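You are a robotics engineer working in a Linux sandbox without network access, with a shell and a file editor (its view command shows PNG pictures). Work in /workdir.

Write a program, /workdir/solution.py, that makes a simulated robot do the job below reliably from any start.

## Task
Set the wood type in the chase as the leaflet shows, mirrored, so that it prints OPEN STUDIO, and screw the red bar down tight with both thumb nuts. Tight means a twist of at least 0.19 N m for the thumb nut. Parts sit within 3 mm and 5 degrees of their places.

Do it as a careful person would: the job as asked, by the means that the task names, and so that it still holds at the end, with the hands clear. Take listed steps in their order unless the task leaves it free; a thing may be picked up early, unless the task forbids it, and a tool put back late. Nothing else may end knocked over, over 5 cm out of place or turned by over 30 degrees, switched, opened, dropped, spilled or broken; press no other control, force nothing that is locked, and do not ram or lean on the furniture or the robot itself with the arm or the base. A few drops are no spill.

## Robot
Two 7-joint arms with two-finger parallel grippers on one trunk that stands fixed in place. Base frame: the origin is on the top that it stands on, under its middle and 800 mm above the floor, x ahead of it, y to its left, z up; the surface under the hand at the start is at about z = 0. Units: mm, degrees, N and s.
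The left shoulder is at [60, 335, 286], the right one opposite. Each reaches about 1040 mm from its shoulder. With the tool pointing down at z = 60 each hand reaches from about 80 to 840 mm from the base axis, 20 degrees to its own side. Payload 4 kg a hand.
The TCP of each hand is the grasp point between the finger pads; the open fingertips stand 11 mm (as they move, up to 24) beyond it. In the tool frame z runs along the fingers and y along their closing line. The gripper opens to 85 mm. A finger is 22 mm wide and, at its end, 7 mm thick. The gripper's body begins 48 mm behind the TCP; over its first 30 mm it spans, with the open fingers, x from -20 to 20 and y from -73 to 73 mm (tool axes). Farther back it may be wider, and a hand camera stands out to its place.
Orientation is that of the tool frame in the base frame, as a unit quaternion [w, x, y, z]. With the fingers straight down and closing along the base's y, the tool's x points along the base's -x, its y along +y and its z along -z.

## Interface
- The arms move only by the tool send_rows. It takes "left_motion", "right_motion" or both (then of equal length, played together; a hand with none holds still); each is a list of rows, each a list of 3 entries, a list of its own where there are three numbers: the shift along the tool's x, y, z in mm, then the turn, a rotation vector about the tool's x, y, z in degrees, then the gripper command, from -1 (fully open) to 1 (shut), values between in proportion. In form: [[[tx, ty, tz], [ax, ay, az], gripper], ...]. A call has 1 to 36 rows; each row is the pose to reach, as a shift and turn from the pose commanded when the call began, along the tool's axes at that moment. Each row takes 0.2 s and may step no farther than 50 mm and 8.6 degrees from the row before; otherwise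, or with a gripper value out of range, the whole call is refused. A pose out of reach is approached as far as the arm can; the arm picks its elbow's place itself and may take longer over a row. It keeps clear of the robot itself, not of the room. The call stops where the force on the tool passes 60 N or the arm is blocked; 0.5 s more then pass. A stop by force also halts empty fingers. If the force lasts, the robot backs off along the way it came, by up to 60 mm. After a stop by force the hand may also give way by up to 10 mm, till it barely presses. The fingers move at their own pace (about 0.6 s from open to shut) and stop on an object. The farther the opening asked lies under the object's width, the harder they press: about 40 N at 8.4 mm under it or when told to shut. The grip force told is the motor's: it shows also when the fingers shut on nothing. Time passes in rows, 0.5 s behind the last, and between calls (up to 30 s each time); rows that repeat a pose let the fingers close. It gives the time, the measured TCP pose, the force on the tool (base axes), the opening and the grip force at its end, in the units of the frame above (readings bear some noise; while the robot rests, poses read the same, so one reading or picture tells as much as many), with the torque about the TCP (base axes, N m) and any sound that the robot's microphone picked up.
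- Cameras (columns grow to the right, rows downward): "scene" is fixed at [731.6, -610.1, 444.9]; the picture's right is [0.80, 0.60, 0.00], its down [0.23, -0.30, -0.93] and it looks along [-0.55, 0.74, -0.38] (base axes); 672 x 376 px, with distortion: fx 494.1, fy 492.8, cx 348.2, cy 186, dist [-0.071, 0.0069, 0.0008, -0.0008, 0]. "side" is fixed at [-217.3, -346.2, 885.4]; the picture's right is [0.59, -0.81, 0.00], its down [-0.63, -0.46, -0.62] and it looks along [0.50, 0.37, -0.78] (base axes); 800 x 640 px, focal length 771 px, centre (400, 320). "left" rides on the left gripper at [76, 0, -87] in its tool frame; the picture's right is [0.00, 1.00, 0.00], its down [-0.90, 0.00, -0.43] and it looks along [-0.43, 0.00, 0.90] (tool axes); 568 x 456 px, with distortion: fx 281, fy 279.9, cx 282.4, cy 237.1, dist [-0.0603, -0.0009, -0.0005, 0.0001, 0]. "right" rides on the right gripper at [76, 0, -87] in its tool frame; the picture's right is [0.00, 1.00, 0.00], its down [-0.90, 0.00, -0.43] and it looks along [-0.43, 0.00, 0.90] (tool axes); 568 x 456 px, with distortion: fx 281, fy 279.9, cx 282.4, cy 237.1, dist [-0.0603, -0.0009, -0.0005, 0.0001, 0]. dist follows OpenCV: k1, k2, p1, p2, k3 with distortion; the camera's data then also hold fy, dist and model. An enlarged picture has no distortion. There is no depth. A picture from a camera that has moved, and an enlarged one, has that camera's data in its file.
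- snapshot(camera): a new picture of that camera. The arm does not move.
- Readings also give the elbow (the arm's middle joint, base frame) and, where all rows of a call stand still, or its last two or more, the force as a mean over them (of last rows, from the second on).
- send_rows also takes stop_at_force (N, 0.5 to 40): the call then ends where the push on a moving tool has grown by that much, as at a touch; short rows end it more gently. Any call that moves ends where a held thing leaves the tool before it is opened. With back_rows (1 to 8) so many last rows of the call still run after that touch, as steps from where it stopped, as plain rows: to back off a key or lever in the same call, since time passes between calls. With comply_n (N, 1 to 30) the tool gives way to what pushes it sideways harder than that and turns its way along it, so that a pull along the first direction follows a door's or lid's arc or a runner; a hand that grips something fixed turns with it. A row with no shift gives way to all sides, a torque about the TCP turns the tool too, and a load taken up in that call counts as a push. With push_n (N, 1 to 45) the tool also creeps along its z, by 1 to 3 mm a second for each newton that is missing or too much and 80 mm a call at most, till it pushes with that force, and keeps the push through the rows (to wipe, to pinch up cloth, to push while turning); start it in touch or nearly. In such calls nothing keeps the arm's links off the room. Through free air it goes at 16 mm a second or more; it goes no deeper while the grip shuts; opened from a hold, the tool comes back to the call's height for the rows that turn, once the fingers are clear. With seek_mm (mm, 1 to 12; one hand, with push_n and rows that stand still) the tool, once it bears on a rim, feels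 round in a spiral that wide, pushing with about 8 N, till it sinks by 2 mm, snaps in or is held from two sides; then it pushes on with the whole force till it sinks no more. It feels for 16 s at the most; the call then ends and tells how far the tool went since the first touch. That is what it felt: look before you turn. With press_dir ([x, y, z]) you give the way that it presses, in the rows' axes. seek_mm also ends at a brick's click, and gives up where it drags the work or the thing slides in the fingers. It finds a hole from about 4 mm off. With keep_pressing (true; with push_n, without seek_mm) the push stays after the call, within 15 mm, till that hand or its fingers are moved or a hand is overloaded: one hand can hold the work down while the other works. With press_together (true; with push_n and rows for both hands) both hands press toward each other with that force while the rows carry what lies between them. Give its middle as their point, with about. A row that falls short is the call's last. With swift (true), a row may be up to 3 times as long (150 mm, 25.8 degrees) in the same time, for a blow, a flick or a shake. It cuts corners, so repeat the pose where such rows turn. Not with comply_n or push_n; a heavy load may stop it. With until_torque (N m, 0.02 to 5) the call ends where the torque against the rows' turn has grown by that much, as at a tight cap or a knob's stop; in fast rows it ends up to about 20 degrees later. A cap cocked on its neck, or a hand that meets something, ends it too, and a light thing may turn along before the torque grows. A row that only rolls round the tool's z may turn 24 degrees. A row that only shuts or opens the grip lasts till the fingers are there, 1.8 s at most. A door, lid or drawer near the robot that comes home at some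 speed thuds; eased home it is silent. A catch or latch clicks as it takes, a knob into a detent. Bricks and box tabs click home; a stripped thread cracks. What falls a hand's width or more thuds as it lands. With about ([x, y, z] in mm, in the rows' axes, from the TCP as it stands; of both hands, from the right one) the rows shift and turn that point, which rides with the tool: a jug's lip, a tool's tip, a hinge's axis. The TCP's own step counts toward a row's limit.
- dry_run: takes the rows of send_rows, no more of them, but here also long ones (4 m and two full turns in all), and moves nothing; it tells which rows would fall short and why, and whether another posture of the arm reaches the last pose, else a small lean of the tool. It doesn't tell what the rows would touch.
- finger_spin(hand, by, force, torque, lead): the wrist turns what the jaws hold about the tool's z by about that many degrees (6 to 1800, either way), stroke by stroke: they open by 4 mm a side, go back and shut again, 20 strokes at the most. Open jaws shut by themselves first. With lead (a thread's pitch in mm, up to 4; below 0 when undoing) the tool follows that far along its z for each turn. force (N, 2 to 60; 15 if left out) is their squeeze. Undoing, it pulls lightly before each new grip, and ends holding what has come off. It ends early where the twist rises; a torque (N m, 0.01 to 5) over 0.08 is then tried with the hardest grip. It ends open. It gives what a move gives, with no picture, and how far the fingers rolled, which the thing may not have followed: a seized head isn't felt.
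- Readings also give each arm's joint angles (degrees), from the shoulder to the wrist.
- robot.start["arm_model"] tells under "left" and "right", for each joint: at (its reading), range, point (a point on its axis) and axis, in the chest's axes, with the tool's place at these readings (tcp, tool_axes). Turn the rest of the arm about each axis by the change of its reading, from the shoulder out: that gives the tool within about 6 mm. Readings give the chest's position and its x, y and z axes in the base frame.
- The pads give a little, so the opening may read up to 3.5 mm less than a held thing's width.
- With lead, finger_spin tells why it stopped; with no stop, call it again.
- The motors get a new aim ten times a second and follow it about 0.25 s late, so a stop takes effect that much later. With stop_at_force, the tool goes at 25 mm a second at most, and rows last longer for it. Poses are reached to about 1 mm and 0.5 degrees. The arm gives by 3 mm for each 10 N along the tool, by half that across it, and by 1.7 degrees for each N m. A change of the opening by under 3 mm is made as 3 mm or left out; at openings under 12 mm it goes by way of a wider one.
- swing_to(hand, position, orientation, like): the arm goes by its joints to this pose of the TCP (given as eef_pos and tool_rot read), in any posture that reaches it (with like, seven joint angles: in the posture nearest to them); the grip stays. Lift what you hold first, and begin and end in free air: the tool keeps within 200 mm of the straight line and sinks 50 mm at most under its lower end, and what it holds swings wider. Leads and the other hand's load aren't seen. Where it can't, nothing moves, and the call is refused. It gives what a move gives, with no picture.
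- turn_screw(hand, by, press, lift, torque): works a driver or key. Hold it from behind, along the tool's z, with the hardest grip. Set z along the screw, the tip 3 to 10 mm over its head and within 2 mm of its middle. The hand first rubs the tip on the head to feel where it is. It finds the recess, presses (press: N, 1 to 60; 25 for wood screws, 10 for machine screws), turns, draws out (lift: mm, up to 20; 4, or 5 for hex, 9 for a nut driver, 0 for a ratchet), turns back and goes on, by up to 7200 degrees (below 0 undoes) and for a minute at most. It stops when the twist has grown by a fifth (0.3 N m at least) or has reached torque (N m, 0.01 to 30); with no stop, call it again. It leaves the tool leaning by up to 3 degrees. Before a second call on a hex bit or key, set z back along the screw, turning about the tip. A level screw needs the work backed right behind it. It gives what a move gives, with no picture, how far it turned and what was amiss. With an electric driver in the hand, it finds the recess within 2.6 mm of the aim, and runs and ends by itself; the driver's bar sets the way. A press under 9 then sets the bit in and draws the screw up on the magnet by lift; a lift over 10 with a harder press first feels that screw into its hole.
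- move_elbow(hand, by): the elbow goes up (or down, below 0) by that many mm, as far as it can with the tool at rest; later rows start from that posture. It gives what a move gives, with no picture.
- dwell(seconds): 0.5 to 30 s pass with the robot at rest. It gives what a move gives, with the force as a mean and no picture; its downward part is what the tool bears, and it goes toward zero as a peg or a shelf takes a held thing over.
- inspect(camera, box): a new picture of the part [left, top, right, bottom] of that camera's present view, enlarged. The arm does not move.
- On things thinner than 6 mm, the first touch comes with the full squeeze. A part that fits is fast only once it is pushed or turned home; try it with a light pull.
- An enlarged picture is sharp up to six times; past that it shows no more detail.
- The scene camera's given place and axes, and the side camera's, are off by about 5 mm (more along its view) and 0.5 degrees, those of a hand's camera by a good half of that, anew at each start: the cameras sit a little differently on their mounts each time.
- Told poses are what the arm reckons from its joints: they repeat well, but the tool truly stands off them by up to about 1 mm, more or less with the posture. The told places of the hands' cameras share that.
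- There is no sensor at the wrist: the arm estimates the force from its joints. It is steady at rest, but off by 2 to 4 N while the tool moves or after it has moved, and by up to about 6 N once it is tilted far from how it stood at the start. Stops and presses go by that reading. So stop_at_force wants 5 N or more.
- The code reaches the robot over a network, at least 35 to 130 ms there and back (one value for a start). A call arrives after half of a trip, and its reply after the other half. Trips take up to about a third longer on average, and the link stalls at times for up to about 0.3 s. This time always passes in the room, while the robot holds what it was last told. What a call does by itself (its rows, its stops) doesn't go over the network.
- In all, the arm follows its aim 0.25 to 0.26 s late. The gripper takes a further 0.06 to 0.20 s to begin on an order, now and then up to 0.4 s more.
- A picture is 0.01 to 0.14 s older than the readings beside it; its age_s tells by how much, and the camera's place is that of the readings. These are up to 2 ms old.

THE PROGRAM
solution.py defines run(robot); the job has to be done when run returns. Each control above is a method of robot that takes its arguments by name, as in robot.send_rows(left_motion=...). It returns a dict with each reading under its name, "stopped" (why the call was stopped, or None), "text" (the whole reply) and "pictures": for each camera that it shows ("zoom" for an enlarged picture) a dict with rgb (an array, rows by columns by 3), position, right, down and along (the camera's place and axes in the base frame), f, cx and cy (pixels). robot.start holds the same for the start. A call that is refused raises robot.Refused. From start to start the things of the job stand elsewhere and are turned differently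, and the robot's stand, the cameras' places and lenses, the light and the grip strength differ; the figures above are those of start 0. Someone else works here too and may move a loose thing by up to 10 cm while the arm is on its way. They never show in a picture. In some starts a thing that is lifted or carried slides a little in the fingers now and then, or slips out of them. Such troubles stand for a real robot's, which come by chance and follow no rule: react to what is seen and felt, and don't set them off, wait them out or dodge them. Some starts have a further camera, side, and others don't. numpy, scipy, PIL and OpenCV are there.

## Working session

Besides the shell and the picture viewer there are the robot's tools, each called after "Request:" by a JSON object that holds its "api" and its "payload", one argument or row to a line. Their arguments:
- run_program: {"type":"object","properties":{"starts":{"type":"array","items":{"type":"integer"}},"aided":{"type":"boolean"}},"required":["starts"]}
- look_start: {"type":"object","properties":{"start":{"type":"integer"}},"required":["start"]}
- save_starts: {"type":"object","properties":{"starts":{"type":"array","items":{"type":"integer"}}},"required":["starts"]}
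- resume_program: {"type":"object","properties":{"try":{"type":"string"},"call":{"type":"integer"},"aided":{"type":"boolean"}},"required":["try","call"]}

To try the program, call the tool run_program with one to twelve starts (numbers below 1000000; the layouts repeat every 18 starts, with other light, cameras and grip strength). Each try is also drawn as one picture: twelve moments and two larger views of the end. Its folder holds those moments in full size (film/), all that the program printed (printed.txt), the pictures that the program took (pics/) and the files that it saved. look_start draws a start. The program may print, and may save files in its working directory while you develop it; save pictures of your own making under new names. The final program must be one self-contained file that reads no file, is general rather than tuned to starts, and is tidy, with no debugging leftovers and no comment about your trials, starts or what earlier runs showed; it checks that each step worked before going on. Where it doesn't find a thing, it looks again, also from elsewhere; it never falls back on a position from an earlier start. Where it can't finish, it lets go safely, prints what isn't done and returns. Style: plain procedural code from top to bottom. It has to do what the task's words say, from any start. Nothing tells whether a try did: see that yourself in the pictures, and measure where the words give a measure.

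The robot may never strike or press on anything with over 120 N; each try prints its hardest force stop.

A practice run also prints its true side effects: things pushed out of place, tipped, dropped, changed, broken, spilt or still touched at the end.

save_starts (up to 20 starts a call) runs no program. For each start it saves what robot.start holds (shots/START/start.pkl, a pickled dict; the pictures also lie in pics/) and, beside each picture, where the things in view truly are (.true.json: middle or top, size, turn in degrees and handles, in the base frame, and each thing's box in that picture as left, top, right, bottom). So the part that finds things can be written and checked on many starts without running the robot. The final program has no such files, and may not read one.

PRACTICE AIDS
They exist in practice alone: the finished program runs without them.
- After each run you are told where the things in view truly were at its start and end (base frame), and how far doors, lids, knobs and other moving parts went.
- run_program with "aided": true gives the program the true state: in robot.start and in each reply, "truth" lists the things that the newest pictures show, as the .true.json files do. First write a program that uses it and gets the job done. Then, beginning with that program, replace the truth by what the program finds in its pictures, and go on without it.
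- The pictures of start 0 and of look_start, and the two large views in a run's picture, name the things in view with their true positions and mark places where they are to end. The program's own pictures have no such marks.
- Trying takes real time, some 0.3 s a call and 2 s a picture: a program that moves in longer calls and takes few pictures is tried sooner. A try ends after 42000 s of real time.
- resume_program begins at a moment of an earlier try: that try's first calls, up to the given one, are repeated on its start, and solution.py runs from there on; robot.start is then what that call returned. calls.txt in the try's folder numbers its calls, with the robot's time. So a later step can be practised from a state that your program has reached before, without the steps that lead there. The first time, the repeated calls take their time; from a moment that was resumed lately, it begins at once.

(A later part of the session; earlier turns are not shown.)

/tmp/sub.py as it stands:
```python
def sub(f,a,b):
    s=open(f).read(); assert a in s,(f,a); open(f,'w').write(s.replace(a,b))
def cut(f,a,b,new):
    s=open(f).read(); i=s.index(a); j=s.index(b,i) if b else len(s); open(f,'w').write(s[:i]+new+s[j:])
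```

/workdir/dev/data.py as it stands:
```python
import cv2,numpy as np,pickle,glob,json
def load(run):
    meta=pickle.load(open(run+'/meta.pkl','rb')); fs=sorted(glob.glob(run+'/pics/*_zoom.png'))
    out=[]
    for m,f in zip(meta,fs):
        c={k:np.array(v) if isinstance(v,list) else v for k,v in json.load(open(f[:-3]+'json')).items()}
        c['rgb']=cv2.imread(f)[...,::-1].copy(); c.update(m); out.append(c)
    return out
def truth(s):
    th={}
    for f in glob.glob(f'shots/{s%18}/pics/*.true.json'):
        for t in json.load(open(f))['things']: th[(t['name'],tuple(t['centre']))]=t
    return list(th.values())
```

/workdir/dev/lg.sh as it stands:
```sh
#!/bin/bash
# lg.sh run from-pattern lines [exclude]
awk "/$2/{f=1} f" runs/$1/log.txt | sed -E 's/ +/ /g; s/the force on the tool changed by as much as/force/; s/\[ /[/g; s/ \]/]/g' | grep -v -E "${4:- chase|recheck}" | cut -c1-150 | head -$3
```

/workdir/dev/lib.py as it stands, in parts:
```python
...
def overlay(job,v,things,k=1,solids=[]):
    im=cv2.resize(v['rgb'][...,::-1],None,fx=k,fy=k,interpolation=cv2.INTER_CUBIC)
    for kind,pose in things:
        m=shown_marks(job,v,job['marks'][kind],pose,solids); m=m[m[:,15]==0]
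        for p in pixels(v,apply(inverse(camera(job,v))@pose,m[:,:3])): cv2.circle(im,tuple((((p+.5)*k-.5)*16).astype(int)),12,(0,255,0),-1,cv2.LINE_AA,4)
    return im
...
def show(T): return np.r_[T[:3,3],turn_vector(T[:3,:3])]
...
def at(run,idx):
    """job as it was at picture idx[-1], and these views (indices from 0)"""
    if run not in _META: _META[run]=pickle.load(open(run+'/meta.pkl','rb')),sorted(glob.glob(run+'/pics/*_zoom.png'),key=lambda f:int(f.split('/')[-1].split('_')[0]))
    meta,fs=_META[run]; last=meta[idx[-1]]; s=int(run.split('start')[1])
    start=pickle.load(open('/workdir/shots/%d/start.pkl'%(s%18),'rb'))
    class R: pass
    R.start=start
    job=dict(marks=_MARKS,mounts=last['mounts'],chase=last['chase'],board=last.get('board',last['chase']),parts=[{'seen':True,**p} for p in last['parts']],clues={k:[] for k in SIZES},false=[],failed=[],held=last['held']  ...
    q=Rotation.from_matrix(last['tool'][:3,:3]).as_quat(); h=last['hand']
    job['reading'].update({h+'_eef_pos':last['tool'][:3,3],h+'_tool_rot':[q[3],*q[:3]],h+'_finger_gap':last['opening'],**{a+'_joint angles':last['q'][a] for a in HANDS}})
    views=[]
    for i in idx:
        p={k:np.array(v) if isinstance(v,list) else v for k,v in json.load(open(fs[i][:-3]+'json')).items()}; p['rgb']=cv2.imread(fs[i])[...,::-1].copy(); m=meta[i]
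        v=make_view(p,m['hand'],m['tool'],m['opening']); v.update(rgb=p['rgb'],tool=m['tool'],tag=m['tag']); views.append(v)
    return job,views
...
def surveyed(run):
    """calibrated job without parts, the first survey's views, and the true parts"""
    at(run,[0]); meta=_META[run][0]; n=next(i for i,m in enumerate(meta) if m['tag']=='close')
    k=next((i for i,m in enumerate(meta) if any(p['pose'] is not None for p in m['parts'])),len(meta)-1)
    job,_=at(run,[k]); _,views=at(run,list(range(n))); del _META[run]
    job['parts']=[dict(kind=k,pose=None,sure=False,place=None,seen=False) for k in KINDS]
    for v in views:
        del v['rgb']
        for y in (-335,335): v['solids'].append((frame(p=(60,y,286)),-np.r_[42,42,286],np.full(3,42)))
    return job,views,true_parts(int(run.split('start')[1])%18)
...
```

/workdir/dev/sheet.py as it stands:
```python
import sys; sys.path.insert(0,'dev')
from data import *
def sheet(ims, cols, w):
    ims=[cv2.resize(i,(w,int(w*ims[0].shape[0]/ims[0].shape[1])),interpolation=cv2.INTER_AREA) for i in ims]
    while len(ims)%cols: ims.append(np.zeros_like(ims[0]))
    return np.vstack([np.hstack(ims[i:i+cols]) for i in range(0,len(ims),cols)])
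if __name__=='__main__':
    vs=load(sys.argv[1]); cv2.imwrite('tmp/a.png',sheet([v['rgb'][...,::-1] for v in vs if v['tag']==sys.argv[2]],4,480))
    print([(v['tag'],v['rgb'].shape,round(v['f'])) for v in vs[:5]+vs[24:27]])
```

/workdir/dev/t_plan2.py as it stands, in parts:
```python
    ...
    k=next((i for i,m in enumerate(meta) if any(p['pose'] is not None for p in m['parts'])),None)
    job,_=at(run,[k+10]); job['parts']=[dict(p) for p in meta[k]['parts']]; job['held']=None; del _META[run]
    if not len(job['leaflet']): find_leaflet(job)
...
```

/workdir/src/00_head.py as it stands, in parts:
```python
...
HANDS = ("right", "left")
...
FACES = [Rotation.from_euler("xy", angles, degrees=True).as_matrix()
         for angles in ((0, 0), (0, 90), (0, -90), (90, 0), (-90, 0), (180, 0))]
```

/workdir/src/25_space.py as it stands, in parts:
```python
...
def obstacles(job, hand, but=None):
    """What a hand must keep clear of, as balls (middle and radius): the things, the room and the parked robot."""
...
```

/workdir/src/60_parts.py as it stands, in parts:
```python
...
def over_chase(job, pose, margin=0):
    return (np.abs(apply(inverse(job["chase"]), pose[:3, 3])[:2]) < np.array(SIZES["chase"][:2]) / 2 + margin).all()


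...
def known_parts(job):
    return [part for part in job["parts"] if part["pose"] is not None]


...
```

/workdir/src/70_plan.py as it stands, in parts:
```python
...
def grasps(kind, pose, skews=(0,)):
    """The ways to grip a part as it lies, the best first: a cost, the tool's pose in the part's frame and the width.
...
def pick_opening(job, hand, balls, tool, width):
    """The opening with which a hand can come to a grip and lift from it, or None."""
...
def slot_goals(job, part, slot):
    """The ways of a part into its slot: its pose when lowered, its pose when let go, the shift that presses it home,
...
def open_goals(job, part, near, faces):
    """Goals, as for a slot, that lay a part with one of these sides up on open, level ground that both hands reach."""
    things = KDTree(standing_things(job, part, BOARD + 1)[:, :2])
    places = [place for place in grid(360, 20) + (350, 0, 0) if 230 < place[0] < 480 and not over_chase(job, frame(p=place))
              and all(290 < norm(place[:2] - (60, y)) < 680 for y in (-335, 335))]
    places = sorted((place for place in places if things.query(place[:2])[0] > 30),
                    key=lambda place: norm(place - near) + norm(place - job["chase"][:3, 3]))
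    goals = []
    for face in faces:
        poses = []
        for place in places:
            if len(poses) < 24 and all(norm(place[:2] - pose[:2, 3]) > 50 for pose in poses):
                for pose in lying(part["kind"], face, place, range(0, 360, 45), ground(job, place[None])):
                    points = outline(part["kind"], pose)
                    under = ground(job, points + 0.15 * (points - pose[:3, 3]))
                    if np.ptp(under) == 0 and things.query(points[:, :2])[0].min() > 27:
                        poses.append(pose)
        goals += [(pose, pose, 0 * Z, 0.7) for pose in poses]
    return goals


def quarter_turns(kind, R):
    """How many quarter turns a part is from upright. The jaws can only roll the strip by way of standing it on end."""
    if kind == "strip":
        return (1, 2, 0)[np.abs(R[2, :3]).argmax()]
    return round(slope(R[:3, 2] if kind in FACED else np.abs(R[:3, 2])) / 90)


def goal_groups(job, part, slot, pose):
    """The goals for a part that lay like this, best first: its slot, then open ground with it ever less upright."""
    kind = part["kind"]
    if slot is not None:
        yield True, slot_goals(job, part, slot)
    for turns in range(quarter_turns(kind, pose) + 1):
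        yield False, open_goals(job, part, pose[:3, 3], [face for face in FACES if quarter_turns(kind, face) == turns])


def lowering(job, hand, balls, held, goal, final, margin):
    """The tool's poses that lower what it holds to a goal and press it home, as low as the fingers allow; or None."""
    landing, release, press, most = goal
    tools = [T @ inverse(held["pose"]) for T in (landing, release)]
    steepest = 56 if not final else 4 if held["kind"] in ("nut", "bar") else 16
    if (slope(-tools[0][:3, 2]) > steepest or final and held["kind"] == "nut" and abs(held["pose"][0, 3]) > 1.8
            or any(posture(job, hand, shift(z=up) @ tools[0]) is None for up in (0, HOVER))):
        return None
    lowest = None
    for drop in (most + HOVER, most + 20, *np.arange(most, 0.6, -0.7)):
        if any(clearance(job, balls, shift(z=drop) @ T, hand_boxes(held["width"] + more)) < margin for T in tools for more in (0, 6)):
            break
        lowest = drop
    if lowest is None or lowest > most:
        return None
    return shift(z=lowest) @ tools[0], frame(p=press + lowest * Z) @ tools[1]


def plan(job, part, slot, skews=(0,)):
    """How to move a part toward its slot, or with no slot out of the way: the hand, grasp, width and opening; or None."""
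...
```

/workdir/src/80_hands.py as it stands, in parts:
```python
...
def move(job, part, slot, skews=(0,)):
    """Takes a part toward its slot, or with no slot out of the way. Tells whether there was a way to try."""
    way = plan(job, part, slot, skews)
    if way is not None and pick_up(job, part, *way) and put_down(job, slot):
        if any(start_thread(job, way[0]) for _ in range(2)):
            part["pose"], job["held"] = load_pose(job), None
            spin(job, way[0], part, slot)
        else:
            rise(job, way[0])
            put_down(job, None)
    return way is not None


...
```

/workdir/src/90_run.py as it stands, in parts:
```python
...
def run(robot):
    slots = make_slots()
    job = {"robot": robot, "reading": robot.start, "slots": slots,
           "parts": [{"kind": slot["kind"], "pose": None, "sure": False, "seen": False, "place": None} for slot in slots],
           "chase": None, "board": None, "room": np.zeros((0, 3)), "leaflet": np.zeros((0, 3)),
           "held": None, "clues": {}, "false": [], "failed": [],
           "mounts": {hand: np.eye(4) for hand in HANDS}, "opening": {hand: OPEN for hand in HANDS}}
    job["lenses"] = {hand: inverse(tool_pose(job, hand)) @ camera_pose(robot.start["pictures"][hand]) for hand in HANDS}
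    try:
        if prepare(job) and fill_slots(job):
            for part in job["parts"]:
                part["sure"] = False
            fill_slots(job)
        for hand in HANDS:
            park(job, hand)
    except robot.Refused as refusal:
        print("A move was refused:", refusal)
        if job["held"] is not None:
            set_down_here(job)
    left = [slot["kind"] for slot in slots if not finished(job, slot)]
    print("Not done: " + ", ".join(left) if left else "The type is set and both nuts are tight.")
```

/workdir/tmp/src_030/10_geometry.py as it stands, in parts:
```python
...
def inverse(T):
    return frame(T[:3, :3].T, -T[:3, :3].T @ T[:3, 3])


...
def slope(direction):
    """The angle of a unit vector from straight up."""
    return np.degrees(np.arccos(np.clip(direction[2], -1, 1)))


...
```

```bash
cd /workdir && cp -r src tmp/src_031
python3 dev/brief.py 031 16 2>&1 | cut -c1-165
```

```text
== 031_start56
str3 D3 nut4 nut3 | 880 870 305T 800 870 420T
[932 #149] send right stopped in row 5 (right hand): force [] F [1.1, 1.1, 0.7] off 4.2 0.4
[932 #149] landing nut [-0.12 0.47 4.13] [1.1, 1.1, 0.7]
== 031_start57
N3 E*3 str6 O3 D3 nut4 nut*3 | 800 850 415T 820 930 330T
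[467 #89] landing E [-0.64 -0.23 1.61] [-1.5, -0.4, 4.8]
[605 #105] send left stopped in row 9 (left hand): force w [] F [-0.9, -0.4, 0.3] off 9.0 0.5
[605 #105] landing strip [0.04 -0.94 8.9] [-0.9, -0.4, 0.3]
[618 #106] send left stopped in row 12 (left hand): force [] F [0.7, -1.0, 0.9] off 2.7 0.7
[618 #106] landing strip [0.03 -0.31 2.66] [0.7, -1.0, 0.9]
[631 #107] send left stopped in row 12 (left hand): force [] F [0.7, -0.6, 1.2] off 2.6 0.6
[631 #107] landing strip [-0.24 0.27 2.57] [0.7, -0.6, 1.2]
[644 #108] send left stopped in row 12 (left hand): force [] F [1.1, -0.3, -0.4] off 2.6 0.3
[644 #108] landing strip [0.35 0.04 2.56] [1.1, -0.3, -0.4]
[658 #109] landing strip [0.59 0.13 1.96] [-0.7, -0.6, 2.8]
[674 #117] recheck strip 2 [0.51 0.48] [0. -0.24 -0.63 -0.53 0.02 -0.38]
[678 #119] recheck strip 2 [0.58 0.55] [0. -0.45 -0.15 -0.79 -0.2 -0.48]
[681 #121] recheck strip 2 [0.58 0.56] [-0.05 -0.38 -0.34 -0.87 -0.16 -0.46]
[686 #123] recognise strip as strip 0.74 0.6 [23.85 -0.33 -1.83 -0.69 0.38 179.37] 0
[686 #123] strip step 3 None
[714 #155] refound [1.04 0.21 0. 0. 0. -0.02]
== 031_start62
O3 str3 S3 T*4 nut***8 nut3 | 850 870 343T 770 820 473T
[3 #0] no route right [380.9 -257.7 350. 0. 180. 0.] [420. -570. 300. 127.28 127.28 0.] [122.4 -30.2 75.2 97.6 29.1 90.7 131.
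[591 #108] send left ["left hand out of reach, approached as far as the arm can: row 13 (row 13: the arm would meet the robot
[934 #142] load [0.3 0.31 0.35 0.26] [0.34 -0.14 3.18 -0. 0.12 0.1]
[1094 #159] send right stopped in row 6 (right hand): the held thing left the tool; the commanded [] F [1.2, 0.0, 1.6] off 10
[1094 #159] SLIPPED nut [393.07 -45.83 60.2]
[1097 #159] nut step 2 None
[1131 #187] refound [0.44 0.31 0. 0. 0. 0.14]
[1131 #187] recheck nut 2 [0.52 0.48] [0.16 -0.09 0.54 -0.41 0.16 0.01]
[1131 #187] found nut 0.82 [374.83 -80.84 15.5] 0
[1255 #195] landing nut [0.24 -0.53 1.95] [-2.4, 0.4, 1.9]
== 031_start72
O***5 E3 str3 T3 O*3 I******************20 D3 nut4 nut21 | 890 900 259T 810 920 314T
[223 #67] send right ["right hand out of reach, approached as far as the arm can: row 11 (row 11: the arm would meet the robo
[1362 #197] refound [-0.01 -1.47 0. 0. 0. 0.07]
[1826 #257] refound [-0.32 -0.76 0. 0. 0. 0.02]
[1887 #261] no route right [350.2 -1.2 80.9 159.84 0.36 82.53] [315.56 -50.55 115.59 180. 0.4 0.] [83.1 46.9 -0.1 128.9 -86.2
[1887 #261] no route right [350.2 -1.2 80.9 159.84 0.36 82.53] [315.11 49.45 115.59 180. 0.4 0.] [83.1 46.9 -0.1 128.9 -86.2 
[1887 #261] no route right [350.2 -1.2 80.9 159.84 0.36 82.53] [296.1 -4.17 115.59 166.14 69.26 0.] [83.1 46.9 -0.1 128.9 -86
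[1887 #261] no route right [350.2 -1.2 80.9 159.84 0.36 82.53] [367.13 -74.56 115.59 166.14 69.26 0.] [83.1 46.9 -0.1 128.9 -
[1887 #261] no route right [350.2 -1.2 80.9 159.84 0.36 82.53] [296.07 2.9 115.59 166.45 -68.51 0.] [83.1 46.9 -0.1 128.9 -86
[1887 #261] no route right [350.2 -1.2 80.9 159.84 0.36 82.53] [366.46 73.93 115.59 166.45 -68.51 0.] [83.1 46.9 -0.1 128.9 -
[1887 #261] no route right [350.2 -1.2 80.9 159.84 0.36 82.53] [320.58 -55.52 115.59 126.99 127.57 0.] [83.1 46.9 -0.1 128.9 
[1887 #261] no route right [350.2 -1.2 80.9 159.84 0.36 82.53] [420.58 -55.07 115.59 126.99 127.57 0.] [83.1 46.9 -0.1 128.9 
[1887 #261] no route right [350.2 -1.2 80.9 159.84 0.36 82.53] [374.2 -74.53 115.59 68.51 166.45 0.] [83.1 46.9 -0.1 128.9 -8
[1887 #261] no route right [350.2 -1.2 80.9 159.84 0.36 82.53] [444.59 -3.5 115.59 68.51 166.45 0.] [83.1 46.9 -0.1 128.9 -86
[1887 #261] no route right [350.2 -1.2 80.9 159.84 0.36 82.53] [425.56 -50.05 115.59 0.4 -180. -0.] [83.1 46.9 -0.1 128.9 -86
[1887 #261] no route right [350.2 -1.2 80.9 159.84 0.36 82.53] [425.11 49.95 115.59 0.4 -180. -0.] [83.1 46.9 -0.1 128.9 -86.
[1887 #261] no route right [350.2 -1.2 80.9 159.84 0.36 82.53] [420. -570. 300. 127.28 127.28 0.] [83.1 46.9 -0.1 128.9 -86.2
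== 031_start76
O3 spa*3 str3 T**4 nut4 nut5 | 910 900 259T 770 820 473T
[880 #133] load [0.36 0.33 0.37 0.27] [2.29 -0.18 -2.83 -0. 0.08 -0.53]
[976 #145] recheck strip 1 [0.88 0.89] [4. 0.02 -0. 0. -0. 0.42]
[1106 #164] reach nut right 0.58 [0.44 -0.19] 42
== 031_start86
str4 O4 I**6 D3 bar7 nut4 nut8 | 950 820 293T 850 900 310T
[664 #118] send right stopped in row 5 (right hand): the held thing left the tool; the commanded [] F [0.2, -0.5, 1.3] off 1.
[664 #118] SLIPPED O [224.16 351.21 65.92]
[667 #118] O step 2 None
[694 #138] refound [-0.06 -1.77 0. 0. 0. 0.01]
[694 #138] found O 0.81 [237.73 372.24 17.63] 22
[805 #150] recheck I 2 [0.59 0.56] [0.12 -0.13 -0.04 -0.01 0. -0.47]
[805 #150] recognise I as I 0.71 0.57 [-13.38 2.58 -3.88 179.87 3.67 0.81] 180
[831 #151] gripped 42.0 0.0 [-0.2, -0.9, 1.1]
[837 #153] recognise I as I 0.92 0.45 [-2.58 0.55 4.08 0.32 -90. 0.32] 90
[885 #153] send left stopped in row 8 (left hand): force w [] F [1.5, -1.2, 2.0] off 5.0 0.0
[960 #158] no route left [290.5 -60.8 77.9 93.31 -94.66 49.51] [240.93 -24.28 115.55 126.46 -128.09 -0.] [24.6 49. -7.6 139.8
[960 #158] no route left [290.5 -60.8 77.9 93.31 -94.66 49.51] [340.93 -25.56 115.55 126.46 -128.09 -0.] [24.6 49. -7.6 139.8
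```

View /workdir/runs/031_start72/film.png

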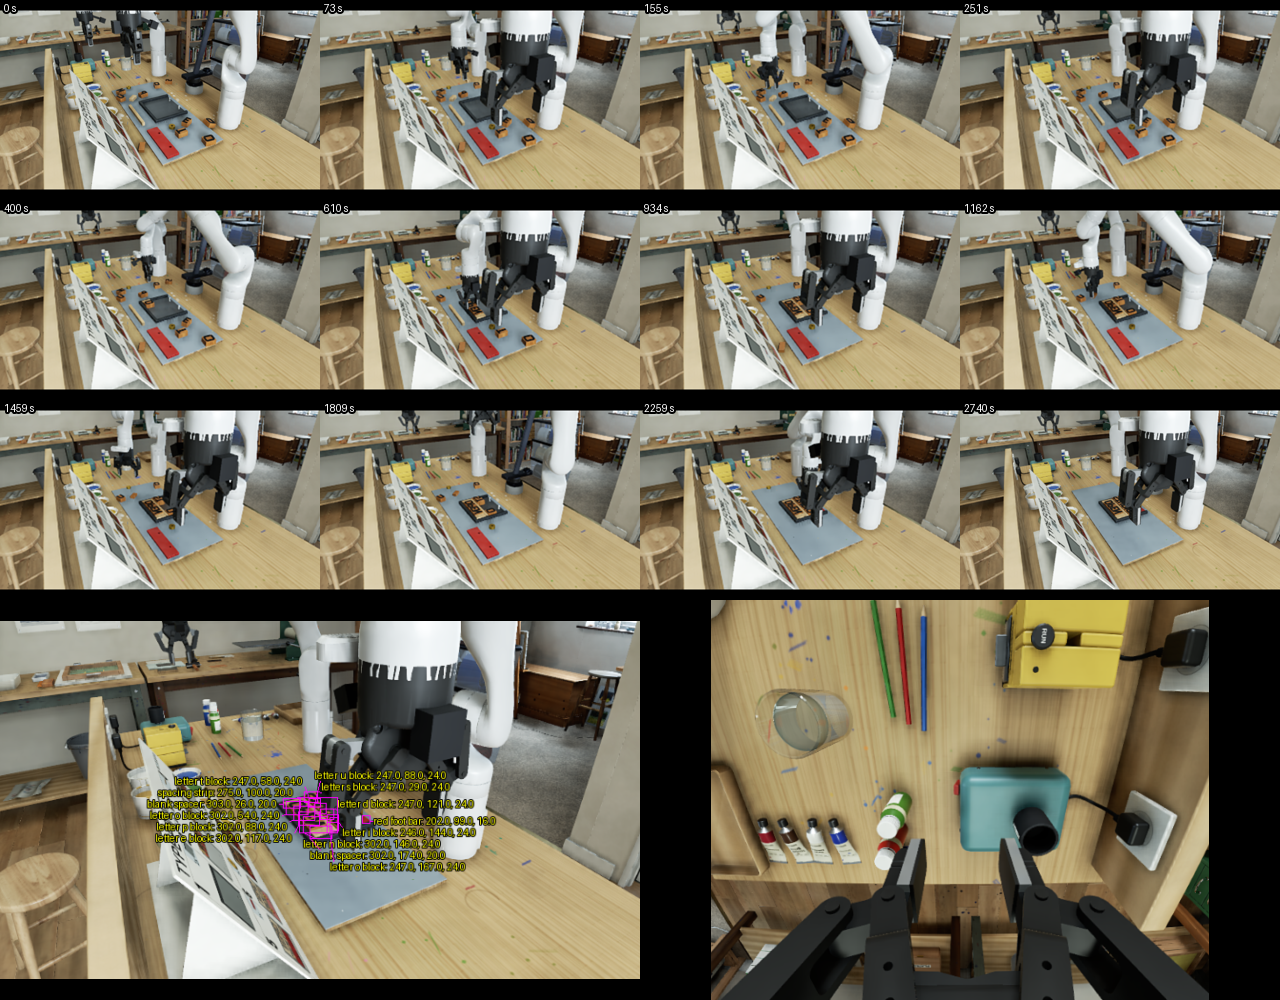

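```bash
cd /workdir && dev/lg.sh 031_start72 "I step 1 " 60 " chase|recheck|no route|step|reach" | cut -c1-120
```

```text
[950 #139] recognise I as I 0.83 0.82 [2.18 -0.04 -0.03 -0. -0.75 -180.] 90
[950 #139] plan I staged 1.2 2
[969 #140] gripped 42.0 42.4 [3.3, 0.0, 0.0]
[975 #141] load [0.48 0.43 0.32 0.32] [0.35 0.01 -0.02 0. -0. 0.07]
[986 #141] landing I [-0.11 0.29 0.65] [1.5, -0.4, 0.5]
[992 #143] recognise I as I 0.91 0.89 [-1.61 -0.31 -0.09 -0.1 0. 0.] 90
[992 #143] plan I staged 0.0 6
[1020 #144] gripped 42.0 42.4 [1.4, -1.0, 1.7]
[1023 #145] load [0.44 0.42 0.31 0.33] [0.03 -0.16 -0.04 0. 0.02 -0.47]
[1033 #145] landing I [-0.4 0.43 0.42] [0.9, -0.1, 1.2]
[1039 #147] recognise I as I 0.92 0.9 [-0.98 -0.19 -0.01 -0.06 0. 0.] 90
[1039 #147] plan I staged 0.0 6
[1068 #148] gripped 42.0 42.4 [1.0, -0.2, 0.1]
[1071 #149] load [0.41 0.38 0.32 0.3] [-0.43 -0.14 -0. -0. -0.03 -0.58]
[1082 #149] landing I [0.16 0.04 -0.33] [2.3, -0.4, 0.6]
[1088 #151] recognise I as I 0.91 0.88 [-1.1 -0.18 0.05 0.18 0. 0.] 90
[1088 #151] plan I staged 0.0 6
[1116 #152] gripped 42.0 42.4 [0.7, -0.3, -0.3]
[1119 #153] load [0.43 0.37 0.24 0.34] [-0.1 -0.23 0.02 -0. -0.06 -0.69]
[1127 #153] landing I [-0.15 0.47 -0.15] [1.1, 1.4, 1.2]
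[1133 #155] recognise I as I 0.93 0.91 [-1.35 -0.11 0.03 -0. 0.07 -180.] 90
[1133 #155] plan I staged 0.0 6
[1162 #156] gripped 42.0 42.4 [2.3, -0.5, -0.3]
[1165 #157] load [0.47 0.43 0.3 0.35] [0.06 -0.35 -0.08 -0. -0.03 -0.12]
[1175 #157] landing I [0.16 -0.46 0.25] [2.9, 0.0, 0.6]
[1181 #159] recognise I as I 0.93 0.91 [0.85 0.22 0.05 -0.05 -0. 0.] 90
[1181 #159] plan I staged 0.0 6
[1210 #160] gripped 42.0 42.4 [1.2, 1.3, -1.1]
[1213 #161] load [0.41 0.38 0.22 0.16] [0.28 -0.08 0.02 -0. -0.02 -0.26]
[1223 #161] landing I [0.41 -0.11 0.45] [1.4, 1.3, -0.7]
[1229 #163] recognise I as I 0.9 0.9 [1.29 0.09 0.07 0. -0.27 -180.] 90
[1229 #163] plan I staged 0.0 6
[1258 #164] gripped 42.0 42.4 [0.6, -0.4, -0.2]
[1261 #165] load [0.44 0.42 0.31 0.24] [0.07 -0.13 -0.03 -0. -0.08 -0.28]
[1271 #165] landing I [-0.89 -0.62 -0.3] [0.6, 1.1, 0.0]
[1285 #167] recognise I as I 0.92 0.92 [0.82 -0.05 0.02 -0. -0.02 -180.] 90
[1285 #167] plan I staged 0.0 6
[1314 #168] gripped 23.0 23.2 [0.5, -0.9, 1.0]
[1317 #169] load [0.57 0.54 0.39 0.48] [-0.21 0.53 -0.03 -0. 0.09 -0.]
[1327 #169] landing I [-0.38 0.57 0.02] [0.6, 0.1, 0.8]
[1362 #197] refound [-0.01 -1.47 0. 0. 0. 0.07]
[1368 #199] recognise I as I 0.93 0.93 [0. 0. 0. 0. 0. 0.] 90
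[1368 #199] plan I staged 0.0 6
[1398 #200] gripped 23.0 23.2 [0.0, -0.2, 0.8]
[1401 #201] load [0.56 0.54 0.44 0.36] [0.19 0.87 0.03 -0. 0.13 0.06]
[1411 #201] landing I [0.14 -0.38 -0.33] [-0.2, -0.7, 0.0]
[1417 #203] recognise I as I 0.9 0.89 [-0.28 -0.03 0.01 0. 0.54 -180.] 90
[1417 #203] plan I staged 0.0 6
[1444 #204] gripped 23.0 23.2 [-0.8, -1.1, 0.7]
[1447 #205] load [0.57 0.54 0.45 0.37] [0.07 0.27 0.04 -0. 0.11 0.01]
[1453 #205] landing I [-0.16 -0.55 0.25] [1.6, 0.0, 1.0]
[1459 #207] recognise I as I 0.9 0.89 [0.58 -0.11 0.05 0. -0.68 -180.] 90
[1459 #207] plan I staged 0.0 6
[1488 #208] gripped 23.0 23.2 [0.7, 0.4, 0.7]
[1491 #209] load [0.55 0.51 0.41 0.41] [-0.44 0.91 0.03 -0. 0.17 -0.1]
[1501 #209] landing I [0.23 -0.25 0.07] [0.8, 0.4, 0.9]
[1508 #211] recognise I as I 0.9 0.89 [-0.37 0.01 0.01 0.22 -0. 0.] 90
[1508 #211] plan I staged 0.0 6
[1536 #212] gripped 23.0 23.2 [-0.6, -0.5, 0.5]
[1539 #213] load [0.57 0.54 0.39 0.42] [-0.26 0.76 -0.03 0. 0.06 -0.07]
```

```bash
cd /workdir && tail -n 150 runs/031_start72/log.txt | awk '/spin the twist/{f=1} f' | sed -E 's/ +/ /g; s/\[ /[/g' | grep -v -E " chase|no route" | cut -c1-130 | head -64
```

```text
[2403 #297] spin the twist at the wrist rose to the torque asked for 259.0 None 0.8
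[2408 #297] nut step 4 [190.68 55.13 27.9 ]
[2411 #299] misfit [0.11 0.23 0.25] 0.0
[2411 #299] nut step 1 [318.58 -189.76 15.5 ]
[2416 #301] recognise nut as nut 0.9 0.9 [0. 0. 0. 0. 0. 0.] 0
[2416 #301] plan nut final 0.0 10
[2419 #302] reach nut right 0.9 [-0.11 -0.07] 42
[2432 #302] gripped 26 25.6 [0.7, 0.1, 0.5]
[2437 #303] load [0.53 0.5 0.41 0.29] [-0.81 -0.06 -0.12 0. -0.08 0.04]
[2446 #303] landing nut [0.33 -0. -0.21] [0.5, 1.6, -0.5]
[2452 #303] thread 55.8 0.0 [-0.7, 1.5, -1.7] -76.1
[2514 #303] spin None 810.0 None 1.5
[2521 #303] nut step 2 [190.29 143.2 32.88]
[2532 #305] misfit [0.2 0.33 4.86] 0.0
[2548 #306] reach nut right 0.85 [0.23 -1.85] 36
[2622 #306] spin None 920.0 None 3.3
[2632 #306] nut step 3 [190.41 142.94 29.06]
[2644 #308] misfit [0.31 0.22 1.59] 0.0
[2658 #309] reach nut right 0.85 [0.73 -1.64] 36
[2699 #309] spin the twist at the wrist rose to the torque asked for 314.0 None 0.8
[2705 #309] nut step 4 [190.35 142.81 28.29]
[2716 #311] misfit [0.42 0.33 0.46] 0.0
[2716 #311] spacer step 3 [303.11 27.09 20. ]
[2722 #313] spacer step 3 [302.06 174.84 20. ]
[2727 #315] bar step 3 [201.5 99.34 16.5 ]
[2731 #317] recheck I 2 [0.77 0.73] [0.31 -0.58 0.79 0.06 0.25 -0.31]
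[2731 #317] I step 21 [246.37 145.5 23.5 ]
```

```bash
cd /workdir && cat > dev/t_r.py <<'EOF'
exec(open('/workdir/dev/lib.py').read())
job,_=at('/workdir/runs/031_start72',[150])
part=[p for p in job['parts'] if p['kind']=='I'][0]; pose=part['pose']; print(show(pose),pose[:3,2])
print([(p['kind'],p['pose'][:2,3].round()) for p in job['parts'] if not over_chase(job,p['pose'])],job['chase'][:2,3])
balls={h:obstacles(job,h,part) for h in HANDS}
t=time.time(); groups=[g for _,g in goal_groups(job,part,None,pose)]; print([len(g) for g in groups],time.time()-t)
print(sorted({tuple(g[0][:2,3].round().tolist()) for g in groups[0]}),sorted({tuple(g[0][:2,3].round().tolist()) for g in groups[1]}))
t=time.time(); good=[]
for cost,grasp,width in grasps('I',pose):
    for hand in HANDS:
        held=dict(kind='I',pose=inverse(grasp),width=width)
        n=sum(lowering(job,hand,balls[hand],held,g,False,1.5) is not None for g in groups[0])
        if n: good.append((cost,hand,grasp,width,n))
print(len(good),time.time()-t,[(round(g[0],1),g[1][0],g[4],round(slope(-(pose@g[2])[:3,2]))) for g in good[:14]])
t=time.time()
for g in groups[1]:
    if g[0][2,:3]@pose[2,:3]>.9:
        ok=[(round(c,1),h[0]) for c,h,grasp,w,n in good if pick_opening(job,h,balls[h],g[0]@grasp,w)]
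        print(g[0][:2,3],np.degrees(np.arctan2(g[0][1,2],g[0][0,2])).round(),len(ok),ok[:2],end=' | ')
print(time.time()-t)
EOF
python3 dev/t_r.py | sed 's/np.float64//g'
```

```text
[309.99 -99.98  15.66  35.    85.31 -35.35] [ 0.71 -0.71 -0.  ]
[('I', array([ 310., -100.])), ('D', array([ 170., -130.])), ('U', array([400., -74.])), ('bar', array([367., 314.])), ('nut', array([291., 256.])), ('nut', array([ 319., -190.]))] [254.85 100.78]
[24, 100] 0.15862464904785156
[(250.0, -80.0), (290.0, -40.0), (310.0, -100.0), (350.0, -40.0), (370.0, 20.0), (370.0, 80.0)] [(250.0, -80.0), (290.0, -40.0), (310.0, -100.0), (350.0, -140.0), (350.0, -40.0), (390.0, 0.0)]
72 48.40627574920654 [((3.5), 'l', 2, 35), ((4.2), 'l', 2, 35), ((4.2), 'l', 4, 35), ((4.5), 'r', 2, 45), ((4.5), 'l', 1, 45), ((4.5), 'l', 9, 45), ((4.9), 'l', 2, 35), ((4.9), 'l', 4, 35), ((4.9), 'l', 4, 35), ((5.2), 'r', 2, 45), ((5.2), 'l', 1, 45), ((5.2), 'l', 9, 45), ((5.2), 'r', 3, 45), ((5.2), 'l', 2, 45)]
[290. -40.] 90.0 0 [] | [290. -40.] -90.0 6 [((4.2), 'l'), ((4.9), 'l')] | [ 310. -100.] 0.0 9 [((4.2), 'l'), ((4.9), 'l')] | [ 310. -100.] 45.0 9 [((4.2), 'l'), ((4.9), 'l')] | [ 310. -100.] 90.0 3 [((5.9), 'l'), ((6.6), 'l')] | [ 310. -100.] 135.0 0 [] | [ 310. -100.] 180.0 6 [((4.2), 'l'), ((4.9), 'l')] | [ 310. -100.] -135.0 0 [] | [ 310. -100.] -90.0 2 [((4.2), 'l'), ((4.9), 'l')] | [ 310. -100.] -45.0 0 [] | [250. -80.] 0.0 9 [((4.2), 'l'), ((4.9), 'l')] | [250. -80.] 45.0 7 [((4.2), 'l'), ((4.9), 'l')] | [250. -80.] 90.0 0 [] | [250. -80.] 135.0 0 [] | [250. -80.] 180.0 0 [] | [250. -80.] -135.0 0 [] | [250. -80.] -90.0 6 [((4.2), 'l'), ((4.9), 'l')] | [250. -80.] -45.0 6 [((4.2), 'l'), ((4.9), 'l')] | [390.   0.] 0.0 6 [((4.2), 'l'), ((4.9), 'l')] | [390.   0.] 90.0 0 [] | [390.   0.] 180.0 0 [] |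 [390.   0.] -90.0 7 [((4.2), 'l'), ((4.9), 'l')] | [ 350. -140.] 45.0 9 [((4.2), 'l'), ((4.9), 'l')] | [ 350. -140.] -135.0 0 [] | 7.669114589691162
```

```bash
cd /workdir && python3 - <<'EOF'
exec(open('dev/sub.py').read())
cut('src/70_plan.py','def goal_groups','def lowering','''def goal_groups(job, part, slot, pose):
    """The goals for a part that lay like this, best first: its slot, then open ground with it ever less upright.

    If it has to stay on its side, it had better face a new way, since that gives the hands new ways to right it.
    """
    kind = part["kind"]
    if slot is not None:
        yield True, slot_goals(job, part, slot)
    for turns in range(quarter_turns(kind, pose) + 1):
        goals = open_goals(job, part, pose[:3, 3], [face for face in FACES if quarter_turns(kind, face) == turns])
        if turns == quarter_turns(kind, pose) > 0:
            yield False, [goal for goal in goals if all(goal[0][:3, 2] @ way < 0.5 for way in part["faced"])]
        yield False, goals


''')
sub('src/70_plan.py','len(poses) < 24','len(poses) < (40 if face[2, 2] > 0.5 else 24)')
sub('src/80_hands.py','''    way = plan(job, part, slot, skews)
''','''    part["faced"] = [part["pose"][:3, 2], *part["faced"][:2]]
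    way = plan(job, part, slot, skews)
''')
sub('src/90_run.py','''"place": None}''','''"place": None, "faced": []}''')
sub('dev/lib.py',"{'seen':True,**p}","{'seen':True,'faced':[],**p}")
sub('dev/lib.py',"seen=False) for k","seen=False,faced=[]) for k")
sub('dev/t_plan2.py',"[dict(p) for p in meta[k]['parts']]","[{'faced':[],**p} for p in meta[k]['parts']]")
EOF
dev/lg.sh 031_start57 "strip step 1 " 44 "no route" | cut -c1-130; python3 - <<'EOF'
exec(open('/workdir/dev/lib.py').read())
ims=[]
for i in (103,104,107,108,109,110,121,122):
    job,v=at('/workdir/runs/031_start57',[i]); th=[(p['kind'],p['pose']) for p in known_parts(job) if p['kind']=='strip']
    if job['held']: th.append(('strip',v[0]['tool']@job['held']['pose']))
    ims.append(cv2.resize(overlay(job,v[0],th,1),None,fx=.75,fy=.75,interpolation=cv2.INTER_AREA))
cv2.imwrite('/workdir/tmp/v.png',np.vstack([np.hstack(ims[:4]),np.hstack(ims[4:])]))
EOF
```

```text
[571 #101] strip step 1 [384.12 100.26 17.]
[576 #103] recognise strip as strip 0.89 0.89 [-0.13 0.04 -0.75 0. 0. 0.03] 0
[576 #103] plan strip final 0.0 4
[579 #104] reach strip left 0.96 [0.12 -0.19] 29.0
[592 #104] gripped 13.0 12.8 [0.1, -0.3, 1.2]
[595 #105] load [0.43 0.41 0.41 0.22] [0.01 0.39 0.01 -0. -0.01 -0.02]
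[595 #105] chase [-0.02 0.31 -0.24 -0.13]
[605 #105] send left stopped in row 9 (left hand): force w [] F [-0.9, -0.4, 0.3] off 9.0 0.5
[605 #105] landing strip [0.04 -0.94 8.9] [-0.9, -0.4, 0.3]
[607 #106] load [0.47 0.47 0.41 0.34] [0.03 0.41 0.04 -0. -0.04 -0.37]
[607 #106] chase [0.02 -0.09 -0.23 -0.04]
[618 #106] send left stopped in row 12 (left hand): force [] F [0.7, -1.0, 0.9] off 2.7 0.7
[618 #106] landing strip [0.03 -0.31 2.66] [0.7, -1.0, 0.9]
[621 #107] load [0.48 0.44 0.35 0.37] [0.01 0.11 -0.01 0. 0.01 -0.07]
[621 #107] chase [0.08 -0.22 -0.17 -0.]
[631 #107] send left stopped in row 12 (left hand): force [] F [0.7, -0.6, 1.2] off 2.6 0.6
[631 #107] landing strip [-0.24 0.27 2.57] [0.7, -0.6, 1.2]
[634 #108] load [0.46 0.46 0.41 0.32] [0.02 0.3 0.01 0. -0. -0.15]
[634 #108] chase [-0.27 0.23 -0.31 -0.01]
[644 #108] send left stopped in row 12 (left hand): force [] F [1.1, -0.3, -0.4] off 2.6 0.3
[644 #108] landing strip [0.35 0.04 2.56] [1.1, -0.3, -0.4]
[647 #109] load [0.49 0.44 0.37 0.31] [0.01 -0.39 -0. 0. 0. -0.1]
[658 #109] send left stopped in row 13 (left hand): force [] F [-0.7, -0.6, 2.8] off 2.0 0.5
[658 #109] landing strip [0.59 0.13 1.96] [-0.7, -0.6, 2.8]
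[661 #109] spacer step 3 [301.33 26.3 20.]
[664 #111] chase [-0.09 -0.02 0.52 -0.09]
[664 #111] recheck strip 2 [0.74 0.7] [-0.31 -0.45 -0.51 -0.78 -0.15 -0.44]
[664 #111] misfit [0.15 -0.52 0.] 0.32
[664 #111] O step 3 [301.03 54.58 23.5]
[667 #113] chase [-0.21 -0.28 0.23 0.11]
[667 #113] recheck strip 2 [0.64 0.61] [-0.39 -0.48 -0.46 -0.76 -0.24 -0.51]
[667 #113] misfit [-0.24 0.12 -0.] 0.59
[667 #113] spacer step 3 [301.14 174.38 20.]
[671 #115] chase [-0.15 0.04 -0.03 -0.08]
[671 #115] misfit [-0.14 -0.04 0.] 0.13
[671 #115] N step 4 [300.9 146.54 23.5]
[674 #117] chase [0.18 0. -0.08 0.1]
[674 #117] recheck strip 2 [0.51 0.48] [0. -0.24 -0.63 -0.53 0.02 -0.38]
[674 #117] misfit [0.01 -0.13 0.] 0.31
[674 #117] E step 4 [301.03 116.88 23.5]
[678 #119] chase [0.01 -0.17 0.05 0.19]
[678 #119] recheck strip 2 [0.58 0.55] [0. -0.45 -0.15 -0.79 -0.2 -0.48]
[678 #119] misfit [0.11 -0.46 -0.] 0.27
[678 #119] P step 3 [301.35 88.06 23.5]
```

View /workdir/tmp/v.png

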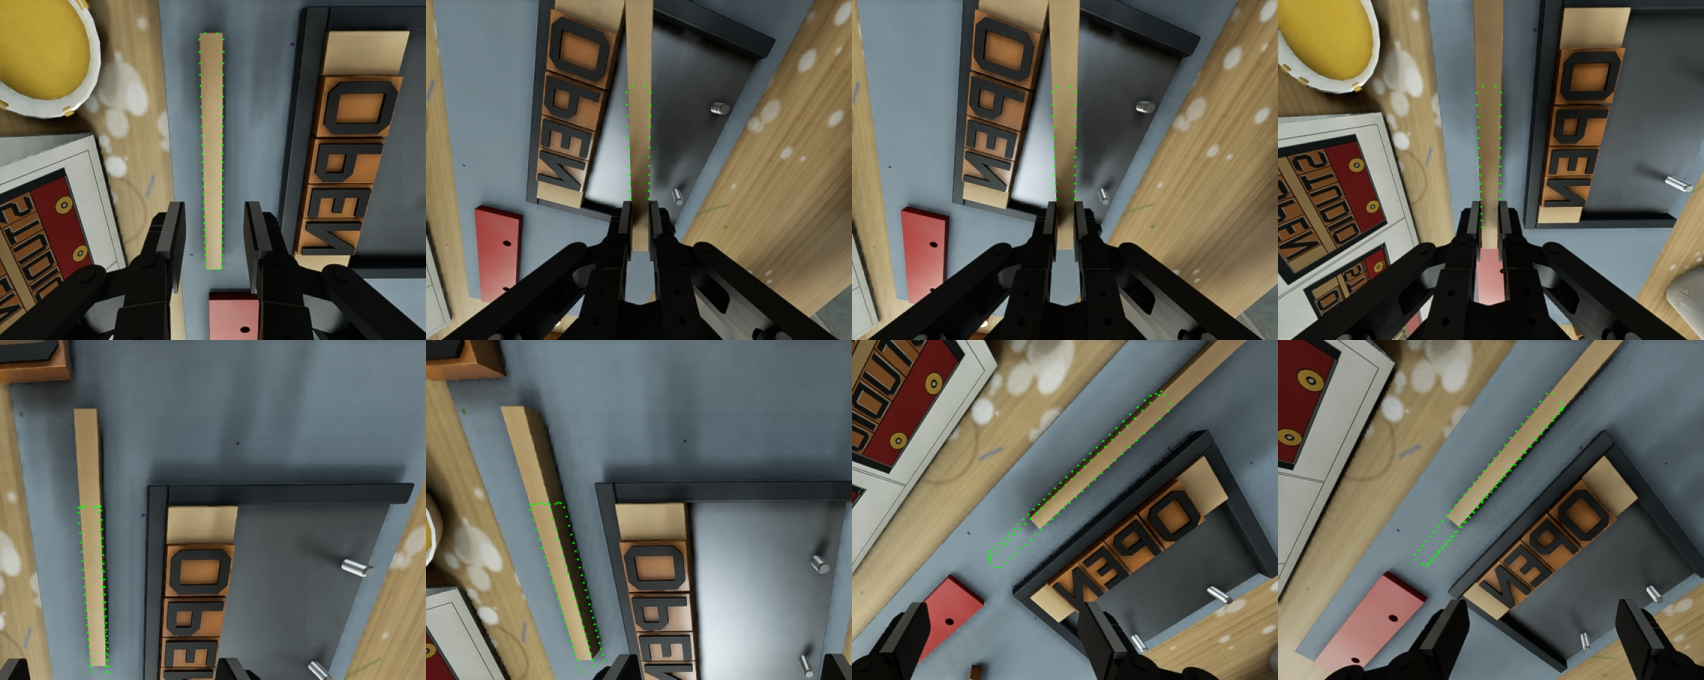

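```bash
cd /workdir && dev/lg.sh 031_start86 "bar step 1 " 200 " chase|no route|load|reach|gripped" | grep -v -E "^\S+ \S+ (spacer|O|P|E|N|S|T|U|D|I|strip) step" | cut -c1-120 | head -70
```

```text
[1142 #178] bar step 1 [417.01 263.11 13.5]
[1152 #180] recognise bar as bar 0.92 0.92 [0. 0. 0. 0. 0. 0.] 0
[1152 #180] plan bar final 0.0 3
[1168 #182] recheck I 1 [0.64 0.57] [-0.05 -0.14 0. 0. -0. -0.08]
[1178 #182] landing bar [0.25 -0.37 0.3] [0.5, -1.5, -1.1]
[1181 #182] bar step 2 [252.08 51.47 16.98]
[1184 #184] recheck I 2 [0.76 0.68] [-0.32 0.04 0.15 -0.29 0.01 0.12]
[1184 #184] misfit [0.34 0.34 0.] 0.12
[1188 #186] nut step 1 [338.8 242.08 15.5]
[1193 #188] recognise nut as nut 0.89 0.87 [-0.06 -0.06 0.65 0. -0. -4.15] 0
[1193 #188] plan nut final 0.0 21
[1212 #190] recheck O 1 [0.73 0.7] [-0.33 0.06 0. -0. -0. 0.05]
[1222 #190] landing nut [-0.35 -0.19 0.12] [1.3, -0.7, 0.1]
[1228 #190] thread 55.1 0.1 [4.1, -3.7, -3.4] 125.4
[1301 #190] spin None 950.0 None 2.6
[1307 #190] nut step 2 [240.22 6.79 31.02]
[1313 #192] misfit [-0.04 -0.21 4.61] 0.0
[1386 #193] spin None 820.0 None 2.6
[1394 #193] nut step 3 [237.42 8.53 29.51]
[1399 #195] misfit [0.22 -0.31 2.58] 0.0
[1450 #196] spin the twist at the wrist rose to the torque asked for 293.0 None 0.8
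[1455 #196] nut step 4 [237.35 8.76 29.28]
[1459 #198] misfit [0.19 -0.36 1.38] 0.0
[1459 #198] nut step 1 [428.34 -185.17 15.5]
[1472 #200] recognise nut as nut 0.91 0.91 [0. 0. 0. 0. 0. 0.] 0
[1472 #200] plan nut final 0.0 21
[1501 #202] landing nut [-0.01 -0.17 -0.39] [-0.5, 0.1, 0.5]
[1507 #202] thread 55.9 0.0 [1.4, 4.2, -2.1] -5.6
[1570 #202] spin None 850.0 None 1.8
[1578 #202] nut step 2 [238.24 96.54 32.52]
[1581 #204] misfit [0.41 0.02 4.31] 0.0
[1655 #205] spin None 900.0 None 2.9
[1664 #205] nut step 3 [239.63 94.96 28.91]
[1667 #207] misfit [0.47 0.03 1.31] 0.0
[1710 #208] spin the twist at the wrist rose to the torque asked for 310.0 None 0.8
[1715 #208] nut step 4 [239.7 94.94 28.01]
[1719 #210] misfit [0.43 0.03 0.24] 0.0
[1733 #214] bar step 3 [250.62 51.99 16.5]
[1737 #216] recheck I 2 [0.75 0.72] [0.09 0.17 0.09 0.08 0.14 -0.73]
```

```bash
cd /workdir && dev/lg.sh 031_start86 "I step 1 " 8 " chase|no route" | cut -c1-120; python3 - <<'EOF'
exec(open('/workdir/dev/lib.py').read())
ims=[]
for i in (148,149,150,151):
    job,v=at('/workdir/runs/031_start86',[i]); th=[(p['kind'],p['pose']) for p in known_parts(job) if p['kind']=='I']
    ims.append(cv2.resize(overlay(job,v[0],th,1),None,fx=.7,fy=.7,interpolation=cv2.INTER_AREA))
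cv2.imwrite('/workdir/tmp/v.png',np.hstack(ims))
EOF
```

```text
[758 #144] I step 1 [330.85 197.49 20.5]
[763 #146] recognise I as I 0.89 0.85 [0.23 0.07 1.13 0. 0. 179.95] 0
[763 #146] plan I final 1.4 7
[772 #147] reach I left 0.93 [-0.26 -0.46] 58.0
[785 #147] gripped 42.0 42.3 [0.7, -0.2, 1.5]
[788 #148] load [0.51 0.48 0.35 0.43] [-0.23 0.62 0.05 -0. 0.05 0.35]
[798 #148] landing I [0.11 -0.31 0.32] [1.0, -0.4, 2.1]
[802 #148] I step 2 [298.47 95.59 23.58]
```

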